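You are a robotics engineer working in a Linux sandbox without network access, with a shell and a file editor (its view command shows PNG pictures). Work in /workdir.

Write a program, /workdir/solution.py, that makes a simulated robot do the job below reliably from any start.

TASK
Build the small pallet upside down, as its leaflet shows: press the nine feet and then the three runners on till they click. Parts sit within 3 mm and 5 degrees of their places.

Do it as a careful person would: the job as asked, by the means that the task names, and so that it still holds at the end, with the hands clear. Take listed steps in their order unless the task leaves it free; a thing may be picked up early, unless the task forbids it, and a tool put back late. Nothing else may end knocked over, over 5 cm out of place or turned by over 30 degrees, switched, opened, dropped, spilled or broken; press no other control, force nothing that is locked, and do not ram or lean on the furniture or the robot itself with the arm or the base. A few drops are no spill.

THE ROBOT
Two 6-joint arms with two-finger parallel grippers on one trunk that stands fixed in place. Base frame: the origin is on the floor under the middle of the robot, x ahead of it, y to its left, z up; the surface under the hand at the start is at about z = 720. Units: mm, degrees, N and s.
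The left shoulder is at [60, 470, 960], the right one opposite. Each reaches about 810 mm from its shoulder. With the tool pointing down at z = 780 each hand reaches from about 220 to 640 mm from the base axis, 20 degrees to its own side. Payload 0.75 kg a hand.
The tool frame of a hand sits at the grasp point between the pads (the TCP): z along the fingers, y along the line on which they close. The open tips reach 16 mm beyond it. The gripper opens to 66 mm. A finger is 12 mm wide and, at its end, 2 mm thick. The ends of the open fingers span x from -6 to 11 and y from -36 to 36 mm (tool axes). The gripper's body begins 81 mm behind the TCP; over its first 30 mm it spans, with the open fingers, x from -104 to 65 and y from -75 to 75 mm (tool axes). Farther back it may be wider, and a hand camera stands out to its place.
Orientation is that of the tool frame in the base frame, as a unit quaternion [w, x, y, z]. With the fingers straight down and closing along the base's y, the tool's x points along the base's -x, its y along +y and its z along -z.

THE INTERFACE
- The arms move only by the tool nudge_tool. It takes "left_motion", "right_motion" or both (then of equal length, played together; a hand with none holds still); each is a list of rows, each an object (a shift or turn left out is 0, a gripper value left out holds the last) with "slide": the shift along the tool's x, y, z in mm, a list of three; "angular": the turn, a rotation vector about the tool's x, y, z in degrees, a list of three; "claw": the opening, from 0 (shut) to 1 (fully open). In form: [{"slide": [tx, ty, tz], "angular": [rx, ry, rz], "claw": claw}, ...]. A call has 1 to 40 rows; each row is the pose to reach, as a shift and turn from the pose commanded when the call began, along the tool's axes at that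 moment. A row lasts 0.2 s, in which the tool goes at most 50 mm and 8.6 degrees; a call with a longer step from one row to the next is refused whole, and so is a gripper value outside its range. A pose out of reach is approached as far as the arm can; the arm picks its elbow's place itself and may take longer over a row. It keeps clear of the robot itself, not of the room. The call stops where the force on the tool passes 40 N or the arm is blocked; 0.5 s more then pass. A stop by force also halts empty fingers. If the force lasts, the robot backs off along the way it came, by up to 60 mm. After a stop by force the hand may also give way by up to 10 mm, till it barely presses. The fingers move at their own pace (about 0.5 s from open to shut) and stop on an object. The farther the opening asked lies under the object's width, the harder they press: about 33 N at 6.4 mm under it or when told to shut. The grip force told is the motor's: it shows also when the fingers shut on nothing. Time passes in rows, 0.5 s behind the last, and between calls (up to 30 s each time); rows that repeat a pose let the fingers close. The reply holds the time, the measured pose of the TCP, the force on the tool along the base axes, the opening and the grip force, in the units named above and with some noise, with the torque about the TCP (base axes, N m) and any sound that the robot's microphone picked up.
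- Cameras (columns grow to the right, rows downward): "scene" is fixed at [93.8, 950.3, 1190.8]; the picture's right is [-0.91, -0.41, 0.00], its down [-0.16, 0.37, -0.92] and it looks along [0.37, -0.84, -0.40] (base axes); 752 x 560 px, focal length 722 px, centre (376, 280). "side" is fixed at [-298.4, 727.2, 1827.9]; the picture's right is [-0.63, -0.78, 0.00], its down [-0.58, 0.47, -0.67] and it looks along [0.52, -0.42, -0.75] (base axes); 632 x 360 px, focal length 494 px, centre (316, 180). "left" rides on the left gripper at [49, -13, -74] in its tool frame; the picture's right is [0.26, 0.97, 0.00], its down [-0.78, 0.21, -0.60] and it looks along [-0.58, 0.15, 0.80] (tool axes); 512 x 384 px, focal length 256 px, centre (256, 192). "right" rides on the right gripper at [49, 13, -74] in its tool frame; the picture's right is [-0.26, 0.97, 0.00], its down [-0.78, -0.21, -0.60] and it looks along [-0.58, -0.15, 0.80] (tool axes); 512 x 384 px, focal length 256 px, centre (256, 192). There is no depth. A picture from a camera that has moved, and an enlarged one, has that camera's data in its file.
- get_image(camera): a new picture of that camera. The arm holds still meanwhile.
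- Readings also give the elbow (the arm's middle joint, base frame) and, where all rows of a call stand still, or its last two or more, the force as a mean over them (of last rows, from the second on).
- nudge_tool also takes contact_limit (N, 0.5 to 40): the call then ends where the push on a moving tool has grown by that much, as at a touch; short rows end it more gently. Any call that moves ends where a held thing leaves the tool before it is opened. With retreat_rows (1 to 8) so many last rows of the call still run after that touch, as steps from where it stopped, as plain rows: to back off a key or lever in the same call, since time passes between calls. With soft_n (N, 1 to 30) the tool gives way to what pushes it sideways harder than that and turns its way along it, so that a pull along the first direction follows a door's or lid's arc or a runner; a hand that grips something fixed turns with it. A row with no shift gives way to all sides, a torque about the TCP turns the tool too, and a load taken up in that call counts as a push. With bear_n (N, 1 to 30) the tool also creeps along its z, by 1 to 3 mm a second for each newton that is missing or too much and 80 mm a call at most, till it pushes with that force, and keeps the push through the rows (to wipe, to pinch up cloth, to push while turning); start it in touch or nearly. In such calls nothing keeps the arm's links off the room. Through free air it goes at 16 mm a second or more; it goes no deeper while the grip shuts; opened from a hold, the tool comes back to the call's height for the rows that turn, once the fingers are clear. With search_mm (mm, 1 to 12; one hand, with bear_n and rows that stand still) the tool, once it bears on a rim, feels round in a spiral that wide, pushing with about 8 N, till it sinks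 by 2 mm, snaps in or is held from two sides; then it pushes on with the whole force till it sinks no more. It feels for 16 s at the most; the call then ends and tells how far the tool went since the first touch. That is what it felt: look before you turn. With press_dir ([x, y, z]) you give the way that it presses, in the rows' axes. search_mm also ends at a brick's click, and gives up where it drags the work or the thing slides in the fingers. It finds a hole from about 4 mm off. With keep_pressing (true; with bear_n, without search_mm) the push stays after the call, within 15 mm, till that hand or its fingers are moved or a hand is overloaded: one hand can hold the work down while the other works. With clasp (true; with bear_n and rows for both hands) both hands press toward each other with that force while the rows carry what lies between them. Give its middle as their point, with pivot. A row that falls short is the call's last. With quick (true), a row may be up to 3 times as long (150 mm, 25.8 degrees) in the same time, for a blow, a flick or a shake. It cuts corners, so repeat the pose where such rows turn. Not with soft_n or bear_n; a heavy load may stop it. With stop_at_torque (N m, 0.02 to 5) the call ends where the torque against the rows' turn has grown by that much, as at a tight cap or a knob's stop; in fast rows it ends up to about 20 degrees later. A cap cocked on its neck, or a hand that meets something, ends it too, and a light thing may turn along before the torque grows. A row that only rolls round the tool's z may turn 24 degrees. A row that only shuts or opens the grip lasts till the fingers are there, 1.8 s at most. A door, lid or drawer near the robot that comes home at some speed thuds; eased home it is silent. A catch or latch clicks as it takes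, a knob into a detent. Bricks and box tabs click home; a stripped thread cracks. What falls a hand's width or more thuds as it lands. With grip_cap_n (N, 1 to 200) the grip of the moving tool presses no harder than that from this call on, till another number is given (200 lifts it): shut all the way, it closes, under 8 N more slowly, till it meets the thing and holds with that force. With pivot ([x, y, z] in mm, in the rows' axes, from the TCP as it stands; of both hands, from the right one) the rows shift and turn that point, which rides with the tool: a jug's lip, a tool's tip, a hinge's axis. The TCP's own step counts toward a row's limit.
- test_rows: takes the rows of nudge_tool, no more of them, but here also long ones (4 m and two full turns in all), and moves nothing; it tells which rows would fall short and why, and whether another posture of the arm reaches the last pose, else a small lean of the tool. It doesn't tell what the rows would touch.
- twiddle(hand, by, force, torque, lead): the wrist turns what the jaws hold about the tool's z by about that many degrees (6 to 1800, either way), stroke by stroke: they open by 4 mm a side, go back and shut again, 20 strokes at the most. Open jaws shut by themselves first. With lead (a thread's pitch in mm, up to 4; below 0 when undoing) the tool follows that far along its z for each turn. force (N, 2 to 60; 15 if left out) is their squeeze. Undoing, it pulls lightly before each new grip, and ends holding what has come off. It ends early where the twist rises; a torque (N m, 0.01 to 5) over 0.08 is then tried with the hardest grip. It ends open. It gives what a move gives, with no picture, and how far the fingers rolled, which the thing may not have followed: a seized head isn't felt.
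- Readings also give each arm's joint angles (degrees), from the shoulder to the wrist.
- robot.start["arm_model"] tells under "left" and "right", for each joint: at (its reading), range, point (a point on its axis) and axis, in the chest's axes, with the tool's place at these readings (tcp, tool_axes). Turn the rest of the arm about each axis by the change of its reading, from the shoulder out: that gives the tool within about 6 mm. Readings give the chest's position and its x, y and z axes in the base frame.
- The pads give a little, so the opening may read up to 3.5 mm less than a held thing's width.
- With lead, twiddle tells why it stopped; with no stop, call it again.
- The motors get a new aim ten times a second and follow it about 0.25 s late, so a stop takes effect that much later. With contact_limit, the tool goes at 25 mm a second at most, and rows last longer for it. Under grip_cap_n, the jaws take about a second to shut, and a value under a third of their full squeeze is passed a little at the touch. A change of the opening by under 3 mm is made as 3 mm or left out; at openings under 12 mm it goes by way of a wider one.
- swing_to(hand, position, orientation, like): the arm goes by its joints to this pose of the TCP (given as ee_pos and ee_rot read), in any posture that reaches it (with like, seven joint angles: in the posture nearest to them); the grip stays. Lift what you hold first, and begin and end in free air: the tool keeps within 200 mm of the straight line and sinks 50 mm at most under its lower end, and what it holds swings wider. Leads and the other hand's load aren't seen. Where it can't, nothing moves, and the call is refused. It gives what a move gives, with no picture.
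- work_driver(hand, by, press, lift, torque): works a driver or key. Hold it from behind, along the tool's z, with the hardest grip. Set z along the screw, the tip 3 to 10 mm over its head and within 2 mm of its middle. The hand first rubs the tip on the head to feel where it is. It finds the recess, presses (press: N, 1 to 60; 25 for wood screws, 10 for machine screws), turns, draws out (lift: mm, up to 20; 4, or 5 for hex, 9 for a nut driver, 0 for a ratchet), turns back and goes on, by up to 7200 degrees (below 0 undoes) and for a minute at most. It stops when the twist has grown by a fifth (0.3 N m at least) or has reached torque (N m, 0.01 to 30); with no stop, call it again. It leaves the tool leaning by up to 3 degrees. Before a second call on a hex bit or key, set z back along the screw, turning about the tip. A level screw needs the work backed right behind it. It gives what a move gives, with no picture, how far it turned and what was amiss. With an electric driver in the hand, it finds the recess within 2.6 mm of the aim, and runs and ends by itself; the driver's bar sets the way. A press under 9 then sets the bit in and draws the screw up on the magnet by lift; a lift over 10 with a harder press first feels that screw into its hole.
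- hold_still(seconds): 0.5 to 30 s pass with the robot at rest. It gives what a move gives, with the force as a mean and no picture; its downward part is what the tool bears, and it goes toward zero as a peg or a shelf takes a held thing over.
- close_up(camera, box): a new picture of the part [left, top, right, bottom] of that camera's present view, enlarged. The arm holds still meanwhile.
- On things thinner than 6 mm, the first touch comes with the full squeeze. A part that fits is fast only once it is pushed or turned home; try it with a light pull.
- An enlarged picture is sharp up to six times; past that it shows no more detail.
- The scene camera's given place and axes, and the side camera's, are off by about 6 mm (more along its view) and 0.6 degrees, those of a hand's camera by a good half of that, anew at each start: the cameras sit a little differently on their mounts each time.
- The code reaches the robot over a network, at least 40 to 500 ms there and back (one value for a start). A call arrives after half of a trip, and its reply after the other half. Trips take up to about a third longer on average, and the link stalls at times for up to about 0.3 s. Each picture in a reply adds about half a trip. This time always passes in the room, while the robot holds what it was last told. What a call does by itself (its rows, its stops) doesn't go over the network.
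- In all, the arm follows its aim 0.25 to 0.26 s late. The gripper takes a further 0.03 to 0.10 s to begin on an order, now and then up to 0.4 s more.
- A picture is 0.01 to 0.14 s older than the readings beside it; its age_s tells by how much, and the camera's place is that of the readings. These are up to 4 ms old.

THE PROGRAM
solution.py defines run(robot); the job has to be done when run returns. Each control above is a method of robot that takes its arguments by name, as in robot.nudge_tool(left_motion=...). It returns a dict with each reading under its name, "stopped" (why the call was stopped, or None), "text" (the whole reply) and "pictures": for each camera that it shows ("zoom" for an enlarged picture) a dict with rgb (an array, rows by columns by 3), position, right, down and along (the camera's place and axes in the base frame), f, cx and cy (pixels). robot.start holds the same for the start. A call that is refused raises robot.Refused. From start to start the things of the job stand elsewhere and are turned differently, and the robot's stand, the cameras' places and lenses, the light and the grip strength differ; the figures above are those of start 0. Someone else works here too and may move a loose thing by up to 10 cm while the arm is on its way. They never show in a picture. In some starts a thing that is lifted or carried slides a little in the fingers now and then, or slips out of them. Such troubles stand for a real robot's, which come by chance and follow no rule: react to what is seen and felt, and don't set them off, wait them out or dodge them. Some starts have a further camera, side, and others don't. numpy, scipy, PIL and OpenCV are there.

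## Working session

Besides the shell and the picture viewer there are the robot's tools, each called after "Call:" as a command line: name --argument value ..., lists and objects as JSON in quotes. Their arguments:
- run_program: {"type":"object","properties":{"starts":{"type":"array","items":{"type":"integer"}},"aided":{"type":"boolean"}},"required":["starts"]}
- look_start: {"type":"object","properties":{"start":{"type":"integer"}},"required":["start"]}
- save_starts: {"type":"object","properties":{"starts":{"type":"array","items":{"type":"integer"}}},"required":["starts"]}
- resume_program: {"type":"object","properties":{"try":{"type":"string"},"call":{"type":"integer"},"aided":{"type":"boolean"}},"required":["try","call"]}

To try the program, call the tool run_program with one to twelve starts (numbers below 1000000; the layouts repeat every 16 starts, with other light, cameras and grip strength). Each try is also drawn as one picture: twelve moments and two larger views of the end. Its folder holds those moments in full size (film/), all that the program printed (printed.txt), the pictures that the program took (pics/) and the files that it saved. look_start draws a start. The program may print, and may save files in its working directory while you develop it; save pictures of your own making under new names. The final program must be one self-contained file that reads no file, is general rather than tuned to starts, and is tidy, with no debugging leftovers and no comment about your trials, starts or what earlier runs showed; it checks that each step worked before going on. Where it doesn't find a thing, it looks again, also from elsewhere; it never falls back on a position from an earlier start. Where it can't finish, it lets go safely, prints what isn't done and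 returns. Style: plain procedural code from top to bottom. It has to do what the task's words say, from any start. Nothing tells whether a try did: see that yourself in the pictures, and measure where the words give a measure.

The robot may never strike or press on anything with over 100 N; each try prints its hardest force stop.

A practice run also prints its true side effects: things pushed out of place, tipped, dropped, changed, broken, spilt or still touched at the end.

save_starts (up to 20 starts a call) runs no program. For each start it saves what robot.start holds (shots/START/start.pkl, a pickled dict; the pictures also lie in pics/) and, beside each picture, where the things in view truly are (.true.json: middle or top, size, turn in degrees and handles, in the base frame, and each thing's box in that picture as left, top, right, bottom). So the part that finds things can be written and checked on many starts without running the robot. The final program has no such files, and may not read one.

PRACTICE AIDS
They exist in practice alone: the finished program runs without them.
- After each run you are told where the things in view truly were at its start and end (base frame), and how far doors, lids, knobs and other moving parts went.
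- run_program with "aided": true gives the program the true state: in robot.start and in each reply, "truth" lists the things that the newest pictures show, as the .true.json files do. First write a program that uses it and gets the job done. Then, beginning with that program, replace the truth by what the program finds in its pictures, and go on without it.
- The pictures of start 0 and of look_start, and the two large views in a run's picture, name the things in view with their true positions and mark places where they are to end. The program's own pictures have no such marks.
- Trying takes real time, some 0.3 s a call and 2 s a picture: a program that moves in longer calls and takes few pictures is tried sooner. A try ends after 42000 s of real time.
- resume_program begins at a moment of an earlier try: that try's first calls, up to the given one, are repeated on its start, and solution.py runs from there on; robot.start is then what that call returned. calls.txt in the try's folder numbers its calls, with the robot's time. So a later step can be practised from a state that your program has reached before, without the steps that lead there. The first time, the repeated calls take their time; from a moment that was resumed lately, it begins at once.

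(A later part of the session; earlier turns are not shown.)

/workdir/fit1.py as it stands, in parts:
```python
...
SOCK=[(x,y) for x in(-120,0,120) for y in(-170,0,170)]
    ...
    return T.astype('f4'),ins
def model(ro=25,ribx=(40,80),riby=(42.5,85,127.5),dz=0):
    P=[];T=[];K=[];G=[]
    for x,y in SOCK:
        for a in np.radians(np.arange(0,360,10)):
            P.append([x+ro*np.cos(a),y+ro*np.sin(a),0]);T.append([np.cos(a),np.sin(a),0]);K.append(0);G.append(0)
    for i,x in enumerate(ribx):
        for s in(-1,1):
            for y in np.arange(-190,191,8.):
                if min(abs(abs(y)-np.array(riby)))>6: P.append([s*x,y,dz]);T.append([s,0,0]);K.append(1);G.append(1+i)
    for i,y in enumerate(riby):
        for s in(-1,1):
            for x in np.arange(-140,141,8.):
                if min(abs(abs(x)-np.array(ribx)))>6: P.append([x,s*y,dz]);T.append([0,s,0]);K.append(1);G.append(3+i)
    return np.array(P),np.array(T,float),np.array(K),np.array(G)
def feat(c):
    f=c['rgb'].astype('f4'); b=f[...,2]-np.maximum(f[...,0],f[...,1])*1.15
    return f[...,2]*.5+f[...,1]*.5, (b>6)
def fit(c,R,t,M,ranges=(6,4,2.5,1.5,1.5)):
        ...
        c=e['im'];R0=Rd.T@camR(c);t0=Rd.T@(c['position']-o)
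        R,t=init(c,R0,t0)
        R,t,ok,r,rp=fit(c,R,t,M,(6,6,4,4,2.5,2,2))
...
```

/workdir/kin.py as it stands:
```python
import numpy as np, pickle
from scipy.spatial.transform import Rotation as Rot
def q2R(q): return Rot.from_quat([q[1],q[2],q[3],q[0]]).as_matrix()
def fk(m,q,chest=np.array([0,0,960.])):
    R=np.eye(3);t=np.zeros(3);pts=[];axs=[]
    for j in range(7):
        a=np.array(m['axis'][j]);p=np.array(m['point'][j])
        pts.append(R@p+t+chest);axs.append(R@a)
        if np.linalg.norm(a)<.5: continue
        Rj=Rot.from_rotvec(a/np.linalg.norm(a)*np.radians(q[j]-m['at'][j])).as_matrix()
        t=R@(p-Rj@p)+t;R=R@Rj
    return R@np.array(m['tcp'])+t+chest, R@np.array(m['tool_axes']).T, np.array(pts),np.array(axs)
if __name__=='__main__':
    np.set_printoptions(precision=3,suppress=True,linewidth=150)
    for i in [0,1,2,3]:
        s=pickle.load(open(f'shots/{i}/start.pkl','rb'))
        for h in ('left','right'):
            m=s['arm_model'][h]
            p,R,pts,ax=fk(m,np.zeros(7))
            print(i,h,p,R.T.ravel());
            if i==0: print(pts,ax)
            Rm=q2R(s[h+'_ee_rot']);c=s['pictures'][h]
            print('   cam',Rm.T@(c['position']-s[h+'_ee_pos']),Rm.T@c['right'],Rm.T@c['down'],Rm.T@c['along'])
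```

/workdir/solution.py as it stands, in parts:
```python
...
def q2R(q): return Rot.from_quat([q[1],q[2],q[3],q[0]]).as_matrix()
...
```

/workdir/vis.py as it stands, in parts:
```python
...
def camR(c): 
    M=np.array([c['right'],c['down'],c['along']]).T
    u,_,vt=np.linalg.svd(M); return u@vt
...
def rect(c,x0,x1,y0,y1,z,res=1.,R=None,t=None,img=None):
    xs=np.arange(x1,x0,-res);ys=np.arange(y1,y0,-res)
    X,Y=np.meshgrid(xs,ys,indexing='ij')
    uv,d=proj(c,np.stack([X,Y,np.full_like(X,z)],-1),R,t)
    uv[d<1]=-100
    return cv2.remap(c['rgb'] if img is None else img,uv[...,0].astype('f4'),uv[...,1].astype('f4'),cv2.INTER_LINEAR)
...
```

View /workdir/v/a.png

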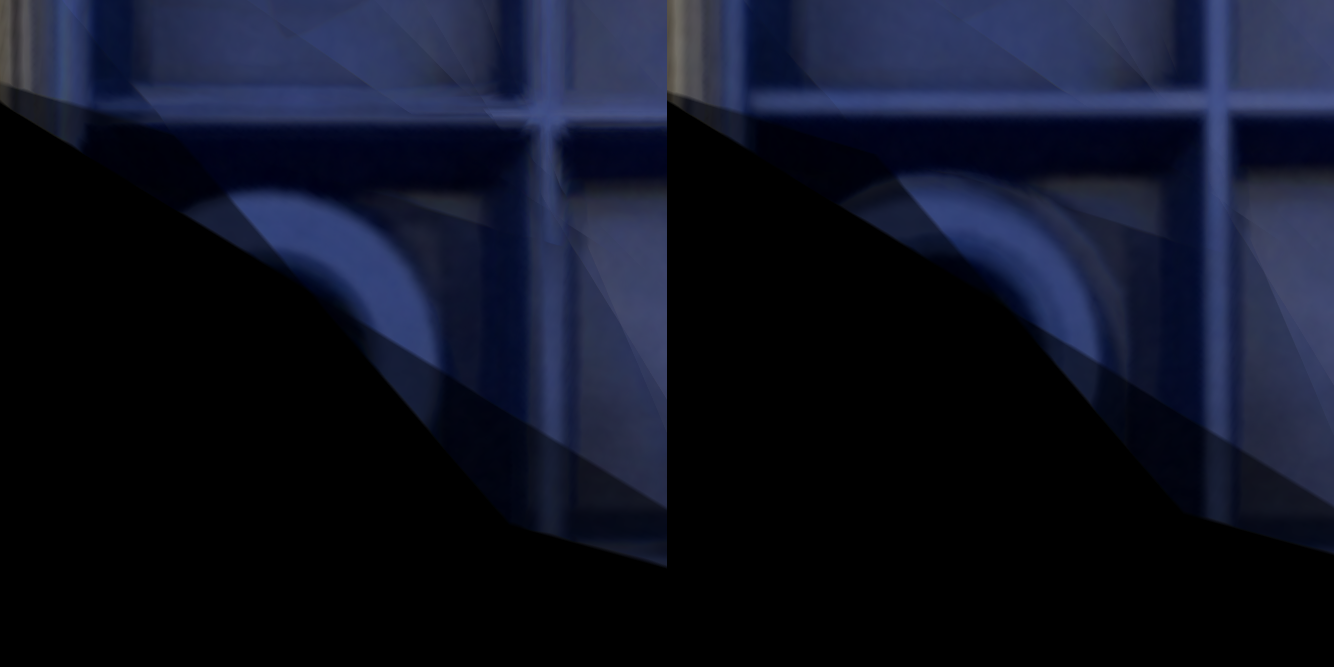

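```bash
cd /workdir; sed -i 's/def model(ro=25,ribx=(40,80),riby=(42.5,85,127.5),dz=0)/def model(ro=26,ribx=(39.6,80.2),riby=(42.5,85,127.5),dz=-4)/; s/R,t=init(c,R0,t0)/R,t=init(c,R0,t0+[0,0,4]);t=t-[0,0,4]/' fit1.py; python3 fit1.py 004_start8 004_start5 | awk '{print $1,$2,$3}' | tr '\n' ';'
cat > cal1.py <<'EOF'
from vis import *
from kin import q2R
from scipy.optimize import least_squares
import sys
def rx(a): c,s=np.cos(a),np.sin(a);return np.array([[1,0,0],[0,c,-s],[0,s,c]])
def ry(a): c,s=np.cos(a),np.sin(a);return np.array([[c,0,s],[0,1,0],[-s,0,c]])
def rz(a): c,s=np.cos(a),np.sin(a);return np.array([[c,-s,0],[s,c,0],[0,0,1]])
def FK(sg,q):
    q=np.radians(q);p=np.array([60,470.*sg,960]);pts=[p];R=rz(-sg*q[0]);ax=[np.array([0,0,-sg*1.])]
    R=R@ry(q[1]);pts.append(p);ax.append(R[:,1]);p=p+R@[59.55,0,300]
    R=R@ry(q[2]);pts.append(p);ax.append(R[:,1]);p=p+R@[0,0,300]
    R=R@rz(-sg*q[3]);pts.append(p);ax.append(-sg*R[:,2])
    R=R@ry(q[4]);pts.append(p);ax.append(R[:,1])
    R=R@rz(-sg*q[5]);pts.append(p);ax.append(-sg*R[:,2]);p=p+R@[0,0,199.7]
    return p,R,np.array(pts),np.array(ax)
def grav(sg,q):
    p,R,pts,ax=FK(sg,q)
    ms=[(0.8,pts[1]*.4+pts[2]*.6,1),(0.75,pts[2]*.5+pts[3]*.5,2),(0.9,p-110*R[:,2],5)]
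    tau=np.zeros(6)
    for m,c,j in ms:
        for i in range(j+1): tau[i]+=np.cross(c-pts[i],[0,0,-9.81*m])@ax[i]/1000
    return tau
def lg(R): return np.degrees(Rot.from_matrix(R).as_rotvec())
if __name__=='__main__':
 for run in sys.argv[1:]:
  D=pickle.load(open(f'runs/{run}/log.pkl','rb'));L=D['log'];PO=pickle.load(open(f'runs/{run}/poses.pkl','rb'))
  for h,sg in(('left',1),('right',-1)):
    data=[]
    for e,po in zip(L,PO):
        if e['h']!=h: continue
        q=np.delete(e['r2'][h+'_joint angles'] if h+'_joint angles' in e['r2'] else e['r'][h+'_joint angles'],2);p,R,_,_=FK(sg,q);c=e['im']
        qc=least_squares(lambda x:np.r_[FK(sg,x)[0]-e['cmd'][0],3*lg(FK(sg,x)[1]@e['cmd'][1].T)],q).x
        data.append((q,R.T@(c['position']-p),R.T@camR(c),po[0],po[1],grav(sg,q),qc-q,np.array(e['r'][h+'_ee_pos'])-p))
    ct=np.mean([d[1] for d in data],0);cR=Rot.from_matrix([d[2] for d in data]).mean().as_matrix()
    print(run,h,'mount',ct,np.std([d[1] for d in data],0),np.mean([d[7] for d in data],0),np.std([d[7] for d in data],0)); print(cR.round(4).tolist())
    def res(x,use,show=False):
        x=x*use;out=[]
        for q,_,_,Rt,tt,tau,dq,_ in data:
            p,R,_,_=FK(sg,q+x[:6]+x[12:18]*tau+x[18:24]*np.tanh(dq/.2))
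            Rc=R@Rot.from_rotvec(np.radians(x[9:12])).as_matrix()@cR;tc=p+R@(ct+x[6:9])
            out.append(np.r_[tt-tc-x[24:27],4*lg(Rt@Rc.T)])
        if show: return np.array(out)
        return np.r_[np.ravel(out),x[:6]/10,x[6:9]/8,x[9:12]/1,x[12:24]/5,x[24:27]/3]
    for name,use in(('off',np.r_[np.ones(12),np.zeros(12),1,1,1]),('grav',np.r_[np.ones(18),np.zeros(6),1,1,1]),('all',np.ones(27))):
        s=least_squares(res,np.zeros(27),args=(use,));x=s.x
        print('  ',name,res(x,use,True).std(0)/[1,1,1,4,4,4]);print('      off',x[:6],'cam',x[6:12],'k',x[12:18],'b',x[18:24],x[24:])
EOF
python3 cal1.py 004_start8 004_start5
```

```text
left 459 0.15;left 382 0.18;left 470 0.20;left 400 0.17;left 557 0.16;left 378 0.20;left 356 0.19;left 531 0.20;left 536 0.16;left 513 0.17;left 347 0.21;left 408 0.18;left 521 0.20;left 407 0.18;left 419 0.17;left 414 0.22;left 485 0.18;left 339 0.18;left 420 0.21;left 479 0.16;left 483 0.19;left 494 0.15;right 456 0.13;right 496 0.15;right 499 0.15;right 406 0.17;right 475 0.16;right 489 0.14;right 481 0.16;right 441 0.18;right 524 0.16;right 426 0.15;right 483 0.11;right 423 0.17;right 407 0.19;right 294 0.19;right 395 0.15;right 541 0.17;right 474 0.16;right 402 0.18;right 405 0.17;right 492 0.14;right 486 0.17;right 532 0.17;left 447 0.16;left 354 0.16;left 483 0.17;left 372 0.18;left 557 0.16;left 362 0.18;left 343 0.13;left 496 0.18;left 529 0.15;left 486 0.16;left 338 0.20;left 423 0.15;left 531 0.19;left 399 0.16;left 406 0.15;left 392 0.22;left 464 0.15;left 359 0.18;left 406 0.22;left 487 0.14;left 510 0.16;left 497 0.15;right 501 0.13;right 472 0.14;right 535 0.12;right 439 0.15;right 440 0.15;right 516 0.15;right 537 0.14;right 398 0.15;right 477 0.14;right 466 0.15;right 518 0.13;right 429 0.17;right 450 0.16;right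 325 0.17;right 440 0.15;right 551 0.17;right 515 0.15;right 406 0.16;right 345 0.15;right 538 0.16;right 466 0.16;right 511 0.14;004_start8 left mount [ 48.16 -12.76 -74.83] [0.39 0.21 0.34] [ 0.08 -0.1  -0.03] [0.19 0.29 0.29]
[[0.2578, -0.7751, -0.5769], [0.9662, 0.2071, 0.1535], [0.0005, -0.597, 0.8023]]
   off [1.09 0.6  0.78 0.08 0.08 0.08]
      off [ 0.24  0.23 -0.44 -1.02  0.05 -0.95] cam [ 4.14 -0.28 -0.38 -0.31 -0.15 -0.  ] k [-0.77 13.4  -4.11 -0.67  2.81  4.31] b [ 3.05 -1.36 -0.34  5.03  3.05 -7.07] [-2.32  0.41  0.78]
   grav [1.04 0.51 0.62 0.1  0.09 0.08]
      off [ 0.26  0.24  0.26 -0.98  0.16 -0.96] cam [ 3.88 -0.17 -0.67 -0.35 -0.12 -0.  ] k [ 0.   -0.01 -0.24 -0.31 -0.02 -0.  ] b [ -0.    10.34 -17.21  -7.62   0.5   -0.4 ] [-2.49  0.78 -0.23]
   all [0.95 0.5  0.67 0.09 0.1  0.08]
      off [ 0.27  0.13  0.34 -2.1   0.19 -0.94] cam [ 3.93 -0.38 -0.38 -0.36 -0.11  0.  ] k [ 0.   -0.   -0.25 -0.29  0.14 -0.  ] b [0.05 0.04 0.04 1.14 0.07 0.04] [-2.05  0.75 -0.17]
004_start8 right mount [ 48.28  12.38 -74.66] [0.58 0.29 0.26] [ 0.13  0.07 -0.03] [0.26 0.2  0.28]
[[-0.2569, -0.7749, -0.5775], [0.9664, -0.2068, -0.1525], [-0.0012, -0.5973, 0.802]]
   off [0.79 0.72 0.59 0.08 0.08 0.08]
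      off [-0.41  0.37 -0.56  0.46  1.81  1.94] cam [ 2.81  0.47  0.35  0.24 -0.24  0.02] k [-3.22 -3.69  9.39  4.74  1.21 -4.35] b [-8.81 -3.87  5.77 -2.53 -6.77 -3.13] [ 1.44 -2.05  2.14]
   grav [0.81 0.64 0.55 0.07 0.08 0.08]
      off [-0.39  0.05  0.6   0.51  1.88  1.93] cam [ 2.99  0.28 -0.24  0.28 -0.16  0.03] k [-0.    0.03 -0.33 -0.59 -0.17  0.  ] b [ -0.05 -23.36   1.73   1.74   6.89   2.81] [ 1.68 -1.8   0.79]
   all [0.8  0.58 0.57 0.06 0.08 0.07]
      off [-0.37  0.01  0.48  0.52  1.9   1.93] cam [ 2.91 -0.01 -0.04  0.31 -0.17  0.03] k [ 0.    0.04 -0.31 -0.45 -0.05 -0.  ] b [ 0.01  0.01  0.06  0.03  0.06 -0.  ] [ 1.44 -1.92  0.91]
004_start5 left mount [ 48.03 -12.92 -74.74] [0.36 0.23 0.28] [ 0.07 -0.11  0.01] [0.18 0.23 0.27]
[[0.2552, -0.775, -0.5782], [0.9669, 0.2042, 0.153], [-0.0005, -0.5981, 0.8014]]
   off [1.1  0.58 0.74 0.07 0.07 0.07]
      off [ 1.    0.24 -0.36 -3.44 -0.38 -0.32] cam [-2.23 -2.69 -0.72  0.06  0.15  0.05] k [ -1.32 -10.95   1.72   7.84  15.37  17.11] b [ -2.47 -15.51 -25.1   -2.72  -4.88  -8.41] [-3.59 -1.36  0.79]
   grav [1.07 0.51 0.64 0.06 0.09 0.07]
      off [ 1.02  0.21  0.22 -3.41 -0.28 -0.32] cam [-2.46 -2.56 -1.    0.04  0.16  0.05] k [-0.   -0.   -0.19 -0.02 -0.11  0.  ] b [  0.01  -5.01 -34.65  13.61  14.89 -10.42] [-3.65 -1.17 -0.06]
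   all [1.   0.49 0.66 0.07 0.09 0.07]
      off [ 1.03  0.17  0.19 -4.18 -0.26 -0.3 ] cam [-2.47 -2.63 -0.88  0.05  0.17  0.05] k [-0.   -0.   -0.18  0.   -0.01  0.  ] b [0.02 0.04 0.05 0.76 0.08 0.01] [-3.55 -1.16 -0.13]
004_start5 right mount [ 48.69  12.57 -74.72] [0.33 0.23 0.27] [ 0.06  0.07 -0.08] [0.24 0.26 0.27]
[[-0.258, -0.7743, -0.5778], [0.9661, -0.2064, -0.1549], [0.0007, -0.5982, 0.8013]]
   off [0.83 0.64 0.62 0.05 0.06 0.07]
      off [ 1.09  0.52 -0.54 -3.14 -2.48 -2.93] cam [ 2.56  1.63 -2.97  0.17 -0.01 -0.04] k [-50.19  14.16  47.08 -20.01  -4.66   1.26] b [ 29.51 -32.15  23.17  -2.74 -10.69  12.07] [-10.63  -0.47   2.31]
   grav [0.82 0.61 0.56 0.08 0.06 0.07]
      off [ 1.1  -0.19  0.15 -3.13 -2.43 -2.93] cam [ 2.84  1.47 -2.99  0.17  0.07 -0.04] k [-0.    0.06 -0.15 -0.3   0.03 -0.  ] b [ -0.06 -35.25  55.7  -46.04   0.75  26.98] [-10.2    0.32   0.97]
   all [0.8  0.54 0.56 0.08 0.08 0.07]
      off [ 1.12 -0.33  0.13 -3.16 -2.44 -2.9 ] cam [ 2.79  1.32 -2.7   0.17  0.03 -0.04] k [ 0.    0.07 -0.13 -0.24  0.01 -0.  ] b [ 0.03 -0.01  0.02  0.07 -0.    0.05] [-10.17   0.52   1.31]
```

```bash
cd /workdir; cat > cal2.py <<'EOF'
from cal1 import *
def FK2(sg,q,L=np.zeros(4)):
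    q=np.radians(q);p=np.array([60,470.*sg,960]);R=rz(-sg*q[0])
    R=R@ry(q[1]);p=p+R@[59.55,0,300]*(1+L[0]/300)
    R=R@ry(q[2]);p=p+R@[0,0,300+L[1]]
    R=R@rz(-sg*q[3])@ry(q[4])@rz(-sg*q[5]);p=p+R@[0,0,199.7+L[2]]
    return p,R
CT={1:np.array([48.6,-12.9,-74.85]),-1:np.array([48.6,12.9,-74.85])}
def cRf(sg):
    M=np.array([[0.2565*sg,-0.7755,-0.577],[0.9665,0.206*sg,0.153*sg],[0,-0.597,0.8022]]);u,_,v=np.linalg.svd(M);return u@v
for run in sys.argv[1:]:
  D=pickle.load(open(f'runs/{run}/log.pkl','rb'));L=D['log'];PO=pickle.load(open(f'runs/{run}/poses.pkl','rb'))
  for h,sg in(('left',1),('right',-1)):
    data=[];chk=[]
    for e,po in zip(L,PO):
        if e['h']!=h: continue
        q=np.delete(e['r'][h+'_joint angles'],2);c=e['im']
        Rt=camR(c)@cRf(sg).T;pt=c['position']-Rt@CT[sg]
        q2=least_squares(lambda x:np.r_[FK(sg,x)[0]-pt,4*lg(FK(sg,x)[1]@Rt.T),(x-q)*.5],q).x
        chk.append(np.r_[pt-e['r'][h+'_ee_pos'],lg(Rt@q2R(e['r'][h+'_ee_rot']).T),q2-q])
        qc=least_squares(lambda x:np.r_[FK(sg,x)[0]-e['cmd'][0],3*lg(FK(sg,x)[1]@e['cmd'][1].T)],q).x
        data.append((q2,po[0],po[1],grav(sg,q),qc-q))
    print(run,h,np.mean(chk,0),np.std(chk,0),list(e['r2']))
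    def res(x,use,show=False):
        x=x*use;out=[]
        for q,Rt,tt,tau,dq in data:
            p,R=FK2(sg,q+x[:6]+x[12:18]*tau+x[18:24]*np.tanh(dq/.2),x[30:33])
            B=Rot.from_rotvec(np.radians(x[27:30])).as_matrix();o=np.array([60,470*sg,960])
            p=o+B@(p-o);R=B@R
            Rc=R@Rot.from_rotvec(np.radians(x[9:12])).as_matrix()@cRf(sg);tc=p+R@(CT[sg]+x[6:9])
            out.append(np.r_[tt-tc-x[24:27],5*lg(Rt@Rc.T)])
        if show: return np.array(out)
        return np.r_[np.ravel(out),x[:6]/10,x[6:9]/12,x[9:12]/1,x[12:24]/1,x[24:27]/50,x[27:30]/2,x[30:33]/20]
    for name,idx in(('grav',[13,14,16]),('grav+bk',[13,14,16,18,19,20,21,22,23]),('grav+len',[13,14,16,30,31,32]),('grav+rot',[13,14,16,27,28]),('all',range(33))):
        use=np.zeros(33);use[:12]=1;use[24:27]=1;use[list(idx)]=1
        s=least_squares(res,np.zeros(33),args=(use,));x=s.x*use
        print('  ',name,res(x,use,True).std(0)/[1,1,1,5,5,5],'off',x[:6],'cam',x[6:12],'k',x[[13,14,16]],'b',x[18:24] if use[18] else '',x[24:])
EOF
python3 cal2.py 004_start8 004_start5
```

```text
004_start8 left [ 0.34 -0.13  0.16  0.03  0.05  0.01 -0.03  0.07 -0.12  0.06  0.05  0.  ] [0.26 0.32 0.28 0.08 0.08 0.09 0.03 0.05 0.07 0.06 0.07 0.09] ['stopped', 'text', 'taken']
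   grav [1.01 0.5  0.58 0.07 0.08 0.07] off [ 0.23  0.35 -0.05 -1.11  0.04 -0.9 ] cam [ 3.6   0.51 -1.45 -0.25 -0.14  0.  ] k [-0.01 -0.14  0.01] b  [-3.56  0.34 -0.38 -0.   -0.   -0.   -0.    0.    0.  ]
   grav+bk [0.98 0.49 0.6  0.07 0.09 0.07] off [ 0.23  0.31  0.03 -1.41  0.06 -0.89] cam [ 3.6   0.42 -1.36 -0.25 -0.14  0.  ] k [-0.01 -0.16  0.08] b [0.02 0.02 0.01 0.31 0.03 0.03] [-3.4   0.34 -0.4  -0.   -0.   -0.   -0.    0.   -0.  ]
   grav+len [0.38 0.41 0.48 0.07 0.06 0.08] off [ 0.23  0.12 -0.07 -1.18 -0.18 -0.88] cam [ 3.32  1.2   0.9  -0.2  -0.26 -0.  ] k [-0.    0.01  0.02] b  [-7.21  3.11  3.56  0.   -0.   -0.    4.2   4.46  2.49]
   grav+rot [0.99 0.49 0.52 0.08 0.09 0.07] off [ 0.24  0.12 -0.01 -1.    0.12 -0.92] cam [ 3.48  0.51 -1.49 -0.18 -0.21  0.  ] k [-0.01 -0.16  0.02] b  [-3.3   0.56 -0.57  0.27  0.02  0.    0.    0.    0.  ]
   all [0.37 0.37 0.43 0.07 0.07 0.07] off [ 0.23 -0.07 -0.   -1.13 -0.12 -0.9 ] cam [ 3.21  1.25  0.9  -0.16 -0.33 -0.  ] k [-0.   -0.01  0.01] b [-0.01 -0.01 -0.01  0.04 -0.    0.  ] [-7.13  3.23  3.47  0.24  0.06 -0.01  4.32  4.46  2.52]
004_start8 right [ 0.56 -0.08  0.07  0.04  0.05  0.03 -0.09  0.04 -0.05  0.08 -0.04 -0.12] [0.26 0.4  0.28 0.08 0.08 0.04 0.04 0.06 0.09 0.06 0.08 0.06] ['stopped', 'text', 'taken']
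   grav [0.81 0.6  0.67 0.06 0.08 0.05] off [-0.27  0.23  0.18  0.47  1.75  2.06] cam [ 2.27 -0.25 -0.15  0.27 -0.33  0.03] k [ 0.01 -0.15 -0.01] b  [ 1.96 -1.99  2.03  0.   -0.   -0.    0.    0.   -0.  ]
   grav+bk [0.8  0.6  0.65 0.06 0.08 0.05] off [-0.26  0.13  0.1   0.48  1.75  2.06] cam [ 2.26 -0.28 -0.16  0.27 -0.33  0.03] k [ 0.03 -0.13 -0.02] b [-0.   -0.02  0.01  0.    0.   -0.01] [ 1.93 -2.03  2.06  0.   -0.   -0.    0.   -0.   -0.  ]
   grav+len [0.37 0.4  0.56 0.06 0.08 0.05] off [-0.27  0.51 -0.81  0.48  1.69  2.06] cam [ 1.8  -1.01  0.74  0.27 -0.39  0.03] k [-0.02  0.16 -0.19] b  [-2.21 -7.22  2.56 -0.   -0.   -0.    5.07  3.29  2.04]
   grav+rot [0.62 0.54 0.56 0.07 0.08 0.03] off [-0.14  0.17  1.05  0.89  1.67  2.08] cam [ 2.83 -0.29 -0.15  0.07 -0.27  0.03] k [ 0.02 -0.35  0.2 ] b  [ 4.07 -2.1   1.94 -0.19 -0.56  0.    0.    0.    0.  ]
   all [0.28 0.29 0.37 0.06 0.07 0.04] off [-0.15  0.44 -0.17  0.82  1.61  2.09] cam [ 2.25 -0.82  0.66  0.13 -0.37  0.03] k [-0.01  0.01 -0.08] b [-0.04 -0.03 -0.02 -0.03 -0.02 -0.02] [-0.17 -7.37  2.78 -0.16 -0.42 -0.01  4.82  3.25  1.84]
004_start5 left [ 0.32 -0.45  0.16  0.03 -0.06 -0.13  0.05  0.06 -0.11 -0.06 -0.04 -0.  ] [0.15 0.23 0.18 0.04 0.04 0.04 0.04 0.05 0.06 0.04 0.05 0.05] ['stopped', 'text', 'taken']
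   grav [1.02 0.49 0.55 0.06 0.09 0.06] off [ 0.92  0.32 -0.01 -3.42 -0.37 -0.43] cam [-2.8  -2.28 -1.94  0.06  0.13  0.02] k [-0.01 -0.12 -0.09] b  [-4.58 -1.57 -0.48  0.    0.    0.    0.    0.    0.  ]
   grav+bk [1.   0.46 0.56 0.07 0.09 0.06] off [ 0.91  0.35 -0.04 -3.72 -0.36 -0.44] cam [-2.82 -2.31 -1.99  0.08  0.14  0.02] k [-0.01 -0.11 -0.07] b [-0.02  0.03  0.02  0.28  0.04 -0.02] [-4.65 -1.51 -0.58  0.    0.    0.    0.    0.    0.  ]
   grav+len [0.44 0.4  0.46 0.06 0.06 0.07] off [ 0.93  0.1  -0.03 -3.49 -0.59 -0.39] cam [-3.01 -1.61  0.76  0.1   0.02  0.02] k [ 0.    0.04 -0.09] b  [-8.19  1.14  3.45  0.   -0.   -0.    4.2   4.39  2.12]
   grav+rot [0.99 0.5  0.44 0.07 0.09 0.06] off [ 0.94  0.03  0.05 -3.27 -0.27 -0.45] cam [-3.   -2.28 -1.96  0.15  0.03  0.02] k [-0.   -0.13 -0.08] b  [-4.22 -1.28 -0.68  0.35  0.02  0.    0.    0.    0.  ]
   all [0.4  0.34 0.35 0.06 0.07 0.05] off [ 0.9  -0.12  0.03 -3.32 -0.53 -0.42] cam [-3.19 -1.52  0.81  0.19 -0.08  0.02] k [-0.    0.03 -0.16] b [-0.03 -0.01 -0.02 -0.03 -0.03 -0.01] [-8.16  1.51  3.48  0.32  0.03 -0.04  4.49  4.56  2.24]
004_start5 right [ 0.39 -0.4   0.1  -0.   -0.08 -0.05 -0.04 -0.05  0.09 -0.1  -0.11  0.11] [0.17 0.24 0.14 0.06 0.05 0.04 0.03 0.05 0.08 0.06 0.05 0.05] ['stopped', 'text', 'taken']
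   grav [0.8  0.49 0.53 0.05 0.05 0.05] off [ 0.96  0.38 -0.05 -3.11 -2.47 -3.08] cam [ 2.63 -0.22 -2.91  0.16  0.03 -0.03] k [ 0.02 -0.17  0.08] b  [-13.32   0.7    1.93  -0.     0.    -0.     0.     0.    -0.  ]
   grav+bk [0.79 0.44 0.54 0.05 0.05 0.05] off [ 0.98  0.32 -0.06 -3.12 -2.47 -3.06] cam [ 2.63 -0.4  -2.68  0.16  0.02 -0.02] k [ 0.03 -0.16  0.06] b [ 0.02  0.    0.02  0.04 -0.01  0.02] [-13.36   0.79   2.22  -0.     0.     0.     0.    -0.    -0.  ]
   grav+len [0.41 0.25 0.47 0.05 0.05 0.05] off [ 0.96  0.66 -0.97 -3.1  -2.53 -3.08] cam [ 2.22 -0.96 -0.03  0.17 -0.04 -0.02] k [-0.01  0.13 -0.1 ] b  [-17.22  -4.31   2.61   0.    -0.    -0.     4.6    3.06  -0.08]
   grav+rot [0.69 0.47 0.49 0.06 0.05 0.04] off [ 1.06  0.29  0.5  -2.86 -2.52 -3.04] cam [ 2.92 -0.18 -2.82  0.04  0.03 -0.02] k [ 0.03 -0.29  0.19] b  [-11.88   0.61   2.08  -0.16  -0.32  -0.     0.     0.    -0.  ]
   all [0.37 0.21 0.4  0.06 0.05 0.04] off [ 1.    0.53 -0.56 -2.93 -2.58 -3.03] cam [ 2.37 -0.81 -0.02  0.08 -0.06 -0.02] k [-0.01  0.05 -0.01] b [-0.01 -0.01 -0.01 -0.   -0.01  0.01] [-15.96  -4.31   3.03  -0.16  -0.2    0.04   4.39   3.13  -0.04]
```

```bash
cd /workdir; cat > fit3.py <<'EOF'
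from fit1 import *
import matplotlib; matplotlib.use('Agg'); import matplotlib.pyplot as plt
EOF
python3 fit3.py 2>&1 | tail -1
cat > fit3.py <<'EOF'
from fit1 import *
o=np.array([445,80,746.])
ims=[];ims0=[]
for run in ('004_start8','004_start5'):
  D=pickle.load(open(f'runs/{run}/log.pkl','rb'));L=D['log'];PO=pickle.load(open(f'runs/{run}/poses.pkl','rb'))
  for e,(R,t,_,_) in zip(L,PO):
    c=e['im'];g,blue=feat(c)
    for z,lst in((-4,ims),(0,ims0)):
        im=rect(c,-160,160,-210,210,z,.25,R,t-o,g);dark=rect(c,-160,160,-210,210,z,.25,R,t-o,cv2.erode((c['rgb'].max(2)>0).astype('f4')*(1-cv2.morphologyEx((~blue&(g<60)).astype('f4'),cv2.MORPH_OPEN,np.ones((9,9)))),np.ones((5,5))))
        xs=np.arange(160,-160,-.25);ys=np.arange(210,-210,-.25);X,Y=np.meshgrid(xs,ys,indexing='ij')
        d2=(X-t[0]+o[0])**2+(Y-t[1]+o[1])**2+(t[2]-746)**2
        w=((dark>.99)/d2**2*(t[2]-746)**2).astype('f4')
        if not lst: lst+= [im*w,w]
        else: lst[0]+=im*w;lst[1]+=w
A=ims[0]/(ims[1]+1e-20);B=ims0[0]/(ims0[1]+1e-20)
px=A[:,(abs(abs(ys)-63)<12)|(abs(abs(ys)-106)<12)].mean(1);py=A[abs(abs(xs)-60)<12].mean(0)
from scipy.signal import find_peaks
for p,s in((px,xs),(py,ys)):
    d=np.gradient(ndi.gaussian_filter1d(p,1.5))
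    print('up',s[find_peaks(d,height=.8)[0]]);print('dn',s[find_peaks(-d,height=.8)[0]])
for x,y in SOCK:
    i=np.argmin(abs(xs-x));j=np.argmin(abs(ys-y));out=[]
    for p,s,c0 in((B[:,j-6:j+7].mean(1),xs,x),(B[i-6:i+7].mean(0),ys,y)):
        d=np.gradient(ndi.gaussian_filter1d(p,1.5));k=find_peaks(abs(d),height=.8)[0];k=k[abs(s[k]-c0)<28];out.append(s[k]-c0)
    print(x,y,out)
Image.fromarray(np.clip(B*1.6,0,255).astype('u1')).resize((1260,960)).save('v/a.png')
EOF
python3 fit3.py
```

```text
ModuleNotFoundError: No module named 'matplotlib'
up [  82.     63.25   41.25   23.5    20.    -38.25  -50.75  -53.25  -55.    -78.75  -92.    -94.75 -147.25 -157.  ]
dn [ 152.25   78.25   37.75  -41.25  -81.75 -150.  ]
up [ 200.75  129.     86.5    44.    -40.75  -83.5  -126.   -198.   -202.   -206.5 ]
dn [ 204.75  202.25  198.    126.     83.5    40.75  -44.    -86.5  -129.   -200.5 ]
-120 -170 [array([ 26.  ,  17.5 ,  15.  ,   5.25, -17.25, -25.5 , -27.75]), array([ 25.5 ,  17.25,  15.25,   9.25,   6.5 , -15.25, -17.5 , -25.75])]
-120 0 [array([ 26.25,  17.75,  15.25, -16.75, -25.25, -27.5 ]), array([ 25.75,  17.  ,  14.5 , -17.  , -25.75])]
-120 170 [array([ 26.  ,  17.5 ,  15.  ,   7.75,   4.75, -17.25, -25.75]), array([ 25.75,  17.25, -15.  , -17.25, -25.5 ])]
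0 -170 [array([ 26.  ,  17.75,  14.25,  -5.25, -17.  , -25.75]), array([ 27.5 ,  25.5 ,  17.25,  15.25, -15.25, -17.5 , -25.75, -27.5 ])]
0 0 [array([ 26.25,  17.5 ,  14.25, -16.5 , -25.75]), array([ 25.75,  16.75,  14.75, -16.  , -25.75])]
0 170 [array([ 26.25,  17.75,  14.5 ,   3.25,   0.25, -17.  , -25.75]), array([ 27.75,  25.75,  17.5 ,  15.5 , -15.5 , -17.25, -25.25])]
120 -170 [array([ 17.75,  13.25,  -9.75, -16.75, -26.25]), array([ 25.75,  17.  ,  15.  , -15.5 , -25.75, -27.75])]
120 0 [array([ 13.25, -16.5 , -26.5 ]), array([ 25.75,  16.  , -15.25, -26.  ])]
120 170 [array([ 17.75,  13.5 , -10.  , -16.5 , -26.25]), array([ 27.75,  25.75,  17.5 ,  15.25,  12.25, -15.25, -25.5 ])]
```

```bash
cd /workdir; cat > fr1.py <<'EOF'
from cal1 import *
for run in sys.argv[1:]:
  D=pickle.load(open(f'runs/{run}/log.pkl','rb'));L=D['log']
  for h,sg in(('left',1),('right',-1)):
    prev=None;rows=[]
    for e in L:
        if e['h']!=h: continue
        q=np.delete(e['r'][h+'_joint angles'],2)
        qc=least_squares(lambda x:np.r_[FK(sg,x)[0]-e['cmd'][0],3*lg(FK(sg,x)[1]@e['cmd'][1].T)],q).x
        if prev is not None: rows.append((qc-prev,qc-q,grav(sg,q)))
        prev=qc
    rows=np.array(rows)
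    print(run,h)
    for j in range(6):
        m=rows[:,0,j];d=rows[:,1,j]
        print(j,'pos',np.sort(d[m>3]).round(1),'neg',np.sort(d[m<-3]).round(1))
EOF
python3 fr1.py 004_start8 004_start5
```

```text
004_start8 left
0 pos [-0.2 -0.2 -0.1 -0.   0.   0.1  0.2  0.2  0.2  0.2  0.4] neg [-0.4 -0.2 -0.2 -0.2 -0.1 -0.1 -0.1 -0.   0.3]
1 pos [0.1 0.2 0.2 0.3 0.4 0.5 0.6 0.6 0.7 0.7] neg [-1.8 -1.6 -1.3 -1.1 -1.1 -1.  -0.9]
2 pos [0.2 0.4 0.4 0.5 0.5 0.5 0.5] neg [-0.7 -0.5 -0.5 -0.5 -0.4 -0.4 -0.3 -0.2 -0.1 -0.1  0.6]
3 pos [0.6 0.6 0.8 1.1 1.1 1.4 1.7 2.8] neg [0.3 0.6 0.7 0.9 1.1]
4 pos [-0.3 -0.3 -0.1  0.2  0.2  0.2  0.3  0.4  0.5] neg [-0.9 -0.8 -0.6 -0.6 -0.5 -0.4 -0.2 -0.2 -0.1 -0.1]
5 pos [-0.5 -0.5 -0.3 -0.2 -0.2 -0.2 -0.1 -0.   0.   0.2  0.3] neg [-1.9 -1.2 -1.1 -0.8 -0.7 -0.7 -0.7 -0.6 -0.1 -0.1]
004_start8 right
0 pos [-0.   0.   0.1  0.1  0.1  0.2  0.2  0.2  0.3] neg [-0.4 -0.2 -0.2 -0.2 -0.2 -0.1]
1 pos [0.7 0.7 0.7 0.7 0.8 0.9 1.  1.  1.1] neg [-1.6 -1.6 -1.5 -1.4 -1.4 -1.2 -1.1 -0.7  0.1]
2 pos [0.2 0.2 0.3 0.3 0.3 0.4 0.5 0.6 0.6] neg [-0.9 -0.7 -0.6 -0.6 -0.4 -0.3 -0.3 -0.1 -0.1 -0. ]
3 pos [0.  0.  0.  0.3 0.4 0.4 0.6 0.6] neg [-0.5 -0.1  0.   0.   0.1  0.2  0.2]
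4 pos [-0.3 -0.2 -0.1 -0.1  0.1  0.2  0.2  0.4  0.6  0.7] neg [-0.7 -0.7 -0.7 -0.5 -0.5 -0.5 -0.4  0. ]
5 pos [-0.3 -0.2 -0.1 -0.1  0.   0.1  0.1  0.2  0.2  0.3  0.3  0.9] neg [-0.6 -0.6 -0.4 -0.4 -0.3 -0.2 -0.2 -0.  -0. ]
004_start5 left
0 pos [-0.2 -0.1 -0.1 -0.   0.1  0.1  0.2  0.2  0.2  0.3  0.4] neg [-0.5 -0.4 -0.4 -0.3 -0.3 -0.2 -0.2 -0.1  0. ]
1 pos [0.3 0.4 0.5 0.5 0.5 0.5 0.6 0.6 0.6 0.9] neg [-1.6 -1.4 -1.1 -1.  -0.8 -0.7 -0.3]
2 pos [0.  0.4 0.6 0.6 0.6 0.6 0.8] neg [-0.8 -0.8 -0.6 -0.6 -0.5 -0.5 -0.5 -0.4 -0.3 -0.3 -0.3]
3 pos [0.8 1.  1.1 1.1 1.2 1.6 2.4 3.4] neg [0.4 0.4 0.6 1.  1.1]
4 pos [-0.  -0.  -0.   0.   0.1  0.1  0.3  0.4  0.4] neg [-0.8 -0.8 -0.7 -0.6 -0.6 -0.5 -0.5 -0.3 -0.2  0. ]
5 pos [-0.8 -0.8 -0.7 -0.2 -0.2 -0.1 -0.1 -0.   0.   0.   0.4] neg [-2.8 -2.1 -1.4 -1.  -0.8 -0.8 -0.7 -0.7 -0.7 -0.5]
004_start5 right
0 pos [0.1 0.1 0.1 0.1 0.2 0.2 0.2 0.2 0.3] neg [-0.4 -0.3 -0.3 -0.2 -0.2  0.1]
1 pos [0.7 0.7 0.7 0.7 0.8 0.8 0.8 0.9 0.9] neg [-1.7 -1.6 -1.2 -1.2 -1.1 -1.1 -1.1 -0.6  0.1]
2 pos [0.1 0.2 0.2 0.3 0.4 0.4 0.4 0.5 0.7] neg [-0.8 -0.5 -0.5 -0.4 -0.4 -0.2 -0.2 -0.2 -0.1 -0.1]
3 pos [-0.3 -0.1 -0.1  0.   0.1  0.2  0.3  0.6] neg [-0.4 -0.3 -0.3 -0.2 -0.1  0.1  0.3]
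4 pos [-0.1 -0.1 -0.1 -0.1 -0.   0.   0.1  0.2  0.2  0.4] neg [-0.9 -0.8 -0.7 -0.7 -0.6 -0.5 -0.4 -0.3]
5 pos [-0.1 -0.1  0.   0.   0.1  0.1  0.3  0.4  0.5  0.6  0.6  0.7] neg [-0.5 -0.4 -0.3 -0.2 -0.1 -0.   0.   0.1  0.3]
```

```bash
cd /workdir; cat > fr2.py <<'EOF'
from cal1 import *
for run in sys.argv[1:]:
  D=pickle.load(open(f'runs/{run}/log.pkl','rb'));L=D['log']
  for h,sg in(('left',1),('right',-1)):
    rows=[]
    for e in L:
        if e['h']!=h: continue
        q=np.delete(e['r'][h+'_joint angles'],2)
        qc=least_squares(lambda x:np.r_[FK(sg,x)[0]-e['cmd'][0],3*lg(FK(sg,x)[1]@e['cmd'][1].T)],q).x
        p,R,pts,ax=FK(sg,q);F=np.array(e['r'][h+'_wrist_force']);T=np.array(e['r'][h+'_wrist_torque'])
        tau=np.array([ax[j]@(np.cross((p-pts[j])/1000,F)+T) for j in range(6)])
        rows.append((qc-q,tau,grav(sg,q)))
    rows=np.array(rows)
    print(run,h)
    for j in range(6):
        A=np.c_[rows[:,1,j],np.ones(len(rows))];x=np.linalg.lstsq(A,rows[:,0,j],rcond=None)[0]
        print(j,'deg/Nm, const',x,'res',(A@x-rows[:,0,j]).std().round(2),'tau range',rows[:,1,j].min().round(2),rows[:,1,j].max().round(2))
EOF
python3 fr2.py 004_start8 004_start5
```

```text
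004_start8 left
0 deg/Nm, const [-0.15 -0.02] res 0.2 tau range -0.67 0.66
1 deg/Nm, const [-0.4   0.02] res 0.81 tau range -1.42 2.16
2 deg/Nm, const [-0.13  0.03] res 0.31 tau range -3.13 3.86
3 deg/Nm, const [1.48 0.96] res 0.49 tau range -0.29 0.22
4 deg/Nm, const [ 0.04 -0.2 ] res 0.36 tau range -1.48 2.95
5 deg/Nm, const [-1.22 -0.48] res 0.49 tau range -0.12 0.06
004_start8 right
0 deg/Nm, const [-0.19 -0.01] res 0.16 tau range -1.23 0.58
1 deg/Nm, const [ 0.11 -0.12] res 1.05 tau range -1.5 2.48
2 deg/Nm, const [-0.14  0.02] res 0.2 tau range -3.24 4.03
3 deg/Nm, const [0.16 0.14] res 0.25 tau range -0.25 0.26
4 deg/Nm, const [ 0.11 -0.16] res 0.35 tau range -2.2 3.01
5 deg/Nm, const [ 1.53 -0.05] res 0.33 tau range -0.07 0.08
004_start5 left
0 deg/Nm, const [-0.32 -0.07] res 0.22 tau range -0.58 0.91
1 deg/Nm, const [ 0.09 -0.12] res 0.78 tau range -1.35 2.28
2 deg/Nm, const [-0.18  0.12] res 0.26 tau range -3.31 4.52
3 deg/Nm, const [1.61 1.13] res 0.64 tau range -0.33 0.22
4 deg/Nm, const [ 0.07 -0.24] res 0.38 tau range -1.72 3.21
5 deg/Nm, const [-0.14 -0.67] res 0.7 tau range -0.1 0.05
004_start5 right
0 deg/Nm, const [-0.25 -0.02] res 0.19 tau range -0.77 0.35
1 deg/Nm, const [ 0.11 -0.14] res 0.95 tau range -1.61 2.05
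2 deg/Nm, const [-0.12  0.02] res 0.22 tau range -3.16 4.03
3 deg/Nm, const [0.01 0.01] res 0.25 tau range -0.29 0.24
4 deg/Nm, const [ 0.04 -0.17] res 0.38 tau range -2.46 3.03
5 deg/Nm, const [0.15 0.08] res 0.34 tau range -0.08 0.07
```

```bash
cd /workdir; cat > refit.py <<'EOF'
import fit1
from fit1 import *
fit1.SOCK[:]=[(x,y) for x in(-118.4,0,118.4) for y in(-168,0,168)]
M=model(ro=25.6,ribx=(39.1,79.2),riby=(42,84,126),dz=-4)
o=np.array([445,80,746.])
for run in ('004_start8','004_start5'):
  L=pickle.load(open(f'runs/{run}/log.pkl','rb'))['log'];PO=pickle.load(open(f'runs/{run}/poses.pkl','rb'));out=[]
  for e,(R,t,_,_) in zip(L,PO):
    R,t,ok,r,rp=fit(e['im'],R,(t-o)*.988,M,(3,2.5,2,2));out.append((R,t+o,ok.sum(),np.median(abs(rp[ok]))))
  print(np.mean([x[2:] for x in out],0))
  pickle.dump(out,open(f'runs/{run}/poses.pkl','wb'))
EOF
python3 refit.py; python3 cal2.py 004_start8 004_start5 | grep -v bk
```

```text
[446.75   0.16]
[448.52   0.15]
004_start8 left [ 0.34 -0.13  0.16  0.03  0.05  0.01 -0.03  0.07 -0.12  0.06  0.05  0.  ] [0.26 0.32 0.28 0.08 0.08 0.09 0.03 0.05 0.07 0.06 0.07 0.09] ['stopped', 'text', 'taken']
   grav [0.33 0.3  0.41 0.06 0.06 0.06] off [ 0.25  0.2  -0.09 -1.14 -0.13 -0.89] cam [ 2.63  1.26  1.15 -0.2  -0.24 -0.  ] k [-0.01 -0.01  0.01] b  [-1.77 -1.69  0.09 -0.    0.    0.   -0.    0.   -0.  ]
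   grav+len [0.29 0.33 0.41 0.06 0.05 0.07] off [ 0.25  0.15 -0.1  -1.15 -0.16 -0.88] cam [ 2.59  1.34  0.44 -0.19 -0.25 -0.  ] k [-0.01  0.01  0.02] b  [-2.18 -1.37  0.65  0.    0.    0.    0.36  0.58  1.23]
   grav+rot [0.33 0.27 0.39 0.05 0.06 0.06] off [ 0.26 -0.07 -0.06 -1.08 -0.06 -0.9 ] cam [ 2.55  1.27  1.13 -0.17 -0.3  -0.  ] k [-0.01 -0.02  0.02] b  [-1.62 -1.59  0.02  0.26  0.12 -0.   -0.    0.    0.  ]
   all [0.29 0.3  0.38 0.05 0.06 0.06] off [ 0.24 -0.05 -0.06 -1.1  -0.11 -0.9 ] cam [ 2.5   1.43  0.46 -0.17 -0.32 -0.  ] k [-0.01 -0.   -0.  ] b [-0.02 -0.01 -0.01  0.   -0.01 -0.  ] [-2.27 -1.28  0.69  0.22  0.12 -0.01  0.52  0.64  1.28]
004_start8 right [ 0.56 -0.08  0.07  0.04  0.05  0.03 -0.09  0.04 -0.05  0.08 -0.04 -0.12] [0.26 0.4  0.28 0.08 0.08 0.04 0.04 0.06 0.09 0.06 0.08 0.06] ['stopped', 'text', 'taken']
   grav [0.33 0.32 0.45 0.06 0.07 0.04] off [-0.25  0.23 -0.51  0.52  1.66  2.05] cam [ 1.07 -0.98  0.94  0.27 -0.35  0.03] k [-0.    0.1  -0.09] b  [ 3.34 -0.15  0.28  0.   -0.   -0.    0.   -0.   -0.  ]
   grav+len [0.28 0.34 0.44 0.06 0.07 0.04] off [-0.26  0.36 -0.65  0.52  1.67  2.04] cam [ 1.1  -1.13  0.34  0.27 -0.36  0.03] k [-0.02  0.14 -0.14] b  [ 2.85 -0.65 -0.14  0.    0.   -0.    1.08 -0.07  0.95]
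   grav+rot [0.26 0.27 0.31 0.06 0.07 0.02] off [-0.17  0.18  0.05  0.79  1.61  2.06] cam [ 1.44 -1.    0.94  0.14 -0.31  0.03] k [ 0.   -0.03  0.06] b  [ 4.74 -0.22  0.22 -0.13 -0.36 -0.    0.   -0.   -0.  ]
   all [0.22 0.25 0.28 0.06 0.06 0.03] off [-0.15  0.31 -0.14  0.79  1.61  2.07] cam [ 1.47 -0.95  0.29  0.16 -0.35  0.03] k [-0.01  0.02 -0.08] b [-0.03 -0.03 -0.02 -0.03 -0.02 -0.01] [ 4.48 -0.8   0.02 -0.13 -0.33 -0.01  0.99 -0.11  0.8 ]
004_start5 left [ 0.32 -0.45  0.16  0.03 -0.06 -0.13  0.05  0.06 -0.11 -0.06 -0.04 -0.  ] [0.15 0.23 0.18 0.04 0.04 0.04 0.04 0.05 0.06 0.04 0.05 0.05] ['stopped', 'text', 'taken']
   grav [0.35 0.27 0.35 0.05 0.05 0.05] off [ 0.95  0.16 -0.05 -3.44 -0.52 -0.4 ] cam [-3.63 -1.61  0.55  0.1   0.04  0.02] k [-0.    0.01 -0.11] b  [-2.63 -3.51 -0.2   0.    0.    0.    0.    0.    0.  ]
   grav+len [0.32 0.3  0.35 0.05 0.05 0.05] off [ 0.95  0.12 -0.06 -3.44 -0.54 -0.4 ] cam [-3.67 -1.56  0.25  0.1   0.03  0.02] k [-0.    0.03 -0.1 ] b  [-2.95 -3.26  0.25  0.    0.    0.    0.27  0.46  0.7 ]
   grav+rot [0.34 0.23 0.28 0.04 0.06 0.04] off [ 0.97 -0.18 -0.01 -3.33 -0.43 -0.42] cam [-3.78 -1.6   0.54  0.16 -0.05  0.02] k [-0.   -0.   -0.11] b  [-2.38 -3.33 -0.31  0.35  0.12  0.    0.    0.    0.  ]
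   all [0.29 0.25 0.28 0.04 0.05 0.04] off [ 0.92 -0.13 -0.01 -3.29 -0.48 -0.42] cam [-3.8  -1.48  0.29  0.15 -0.06  0.02] k [-0.01  0.01 -0.15] b [-0.03 -0.   -0.02 -0.06 -0.02 -0.  ] [-2.99 -3.    0.29  0.32  0.12 -0.04  0.52  0.57  0.79]
004_start5 right [ 0.39 -0.4   0.1  -0.   -0.08 -0.05 -0.04 -0.05  0.09 -0.1  -0.11  0.11] [0.17 0.24 0.14 0.06 0.05 0.04 0.03 0.05 0.08 0.06 0.05 0.05] ['stopped', 'text', 'taken']
   grav [0.32 0.16 0.37 0.05 0.04 0.04] off [ 0.99  0.39 -0.71 -3.07 -2.56 -3.07] cam [ 1.53 -0.91 -1.5   0.17 -0.02 -0.02] k [0.   0.09 0.02] b  [-11.61   2.3    0.57   0.     0.     0.     0.    -0.    -0.  ]
   grav+len [0.3  0.19 0.36 0.05 0.04 0.04] off [ 0.99  0.52 -0.76 -3.06 -2.54 -3.08] cam [ 1.62 -1.   -0.38  0.18 -0.03 -0.02] k [-0.01  0.09 -0.03] b  [-11.75   2.25   0.04   0.     0.     0.     0.68  -0.39  -1.07]
   grav+rot [0.29 0.15 0.32 0.05 0.05 0.03] off [ 1.05  0.22 -0.43 -2.95 -2.58 -3.04] cam [ 1.65 -0.88 -1.43  0.12 -0.04 -0.02] k [0.01 0.03 0.07] b  [-10.78   2.23   0.74  -0.2   -0.09  -0.     0.     0.     0.  ]
   all [0.28 0.16 0.31 0.05 0.04 0.03] off [ 1.01  0.36 -0.49 -2.96 -2.58 -3.04] cam [ 1.7  -0.87 -0.37  0.12 -0.07 -0.02] k [-0.01  0.05  0.03] b [-0.   -0.01 -0.01  0.   -0.01  0.  ] [-10.82   2.23   0.37  -0.17  -0.09   0.04   0.58  -0.36  -1.02]
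```

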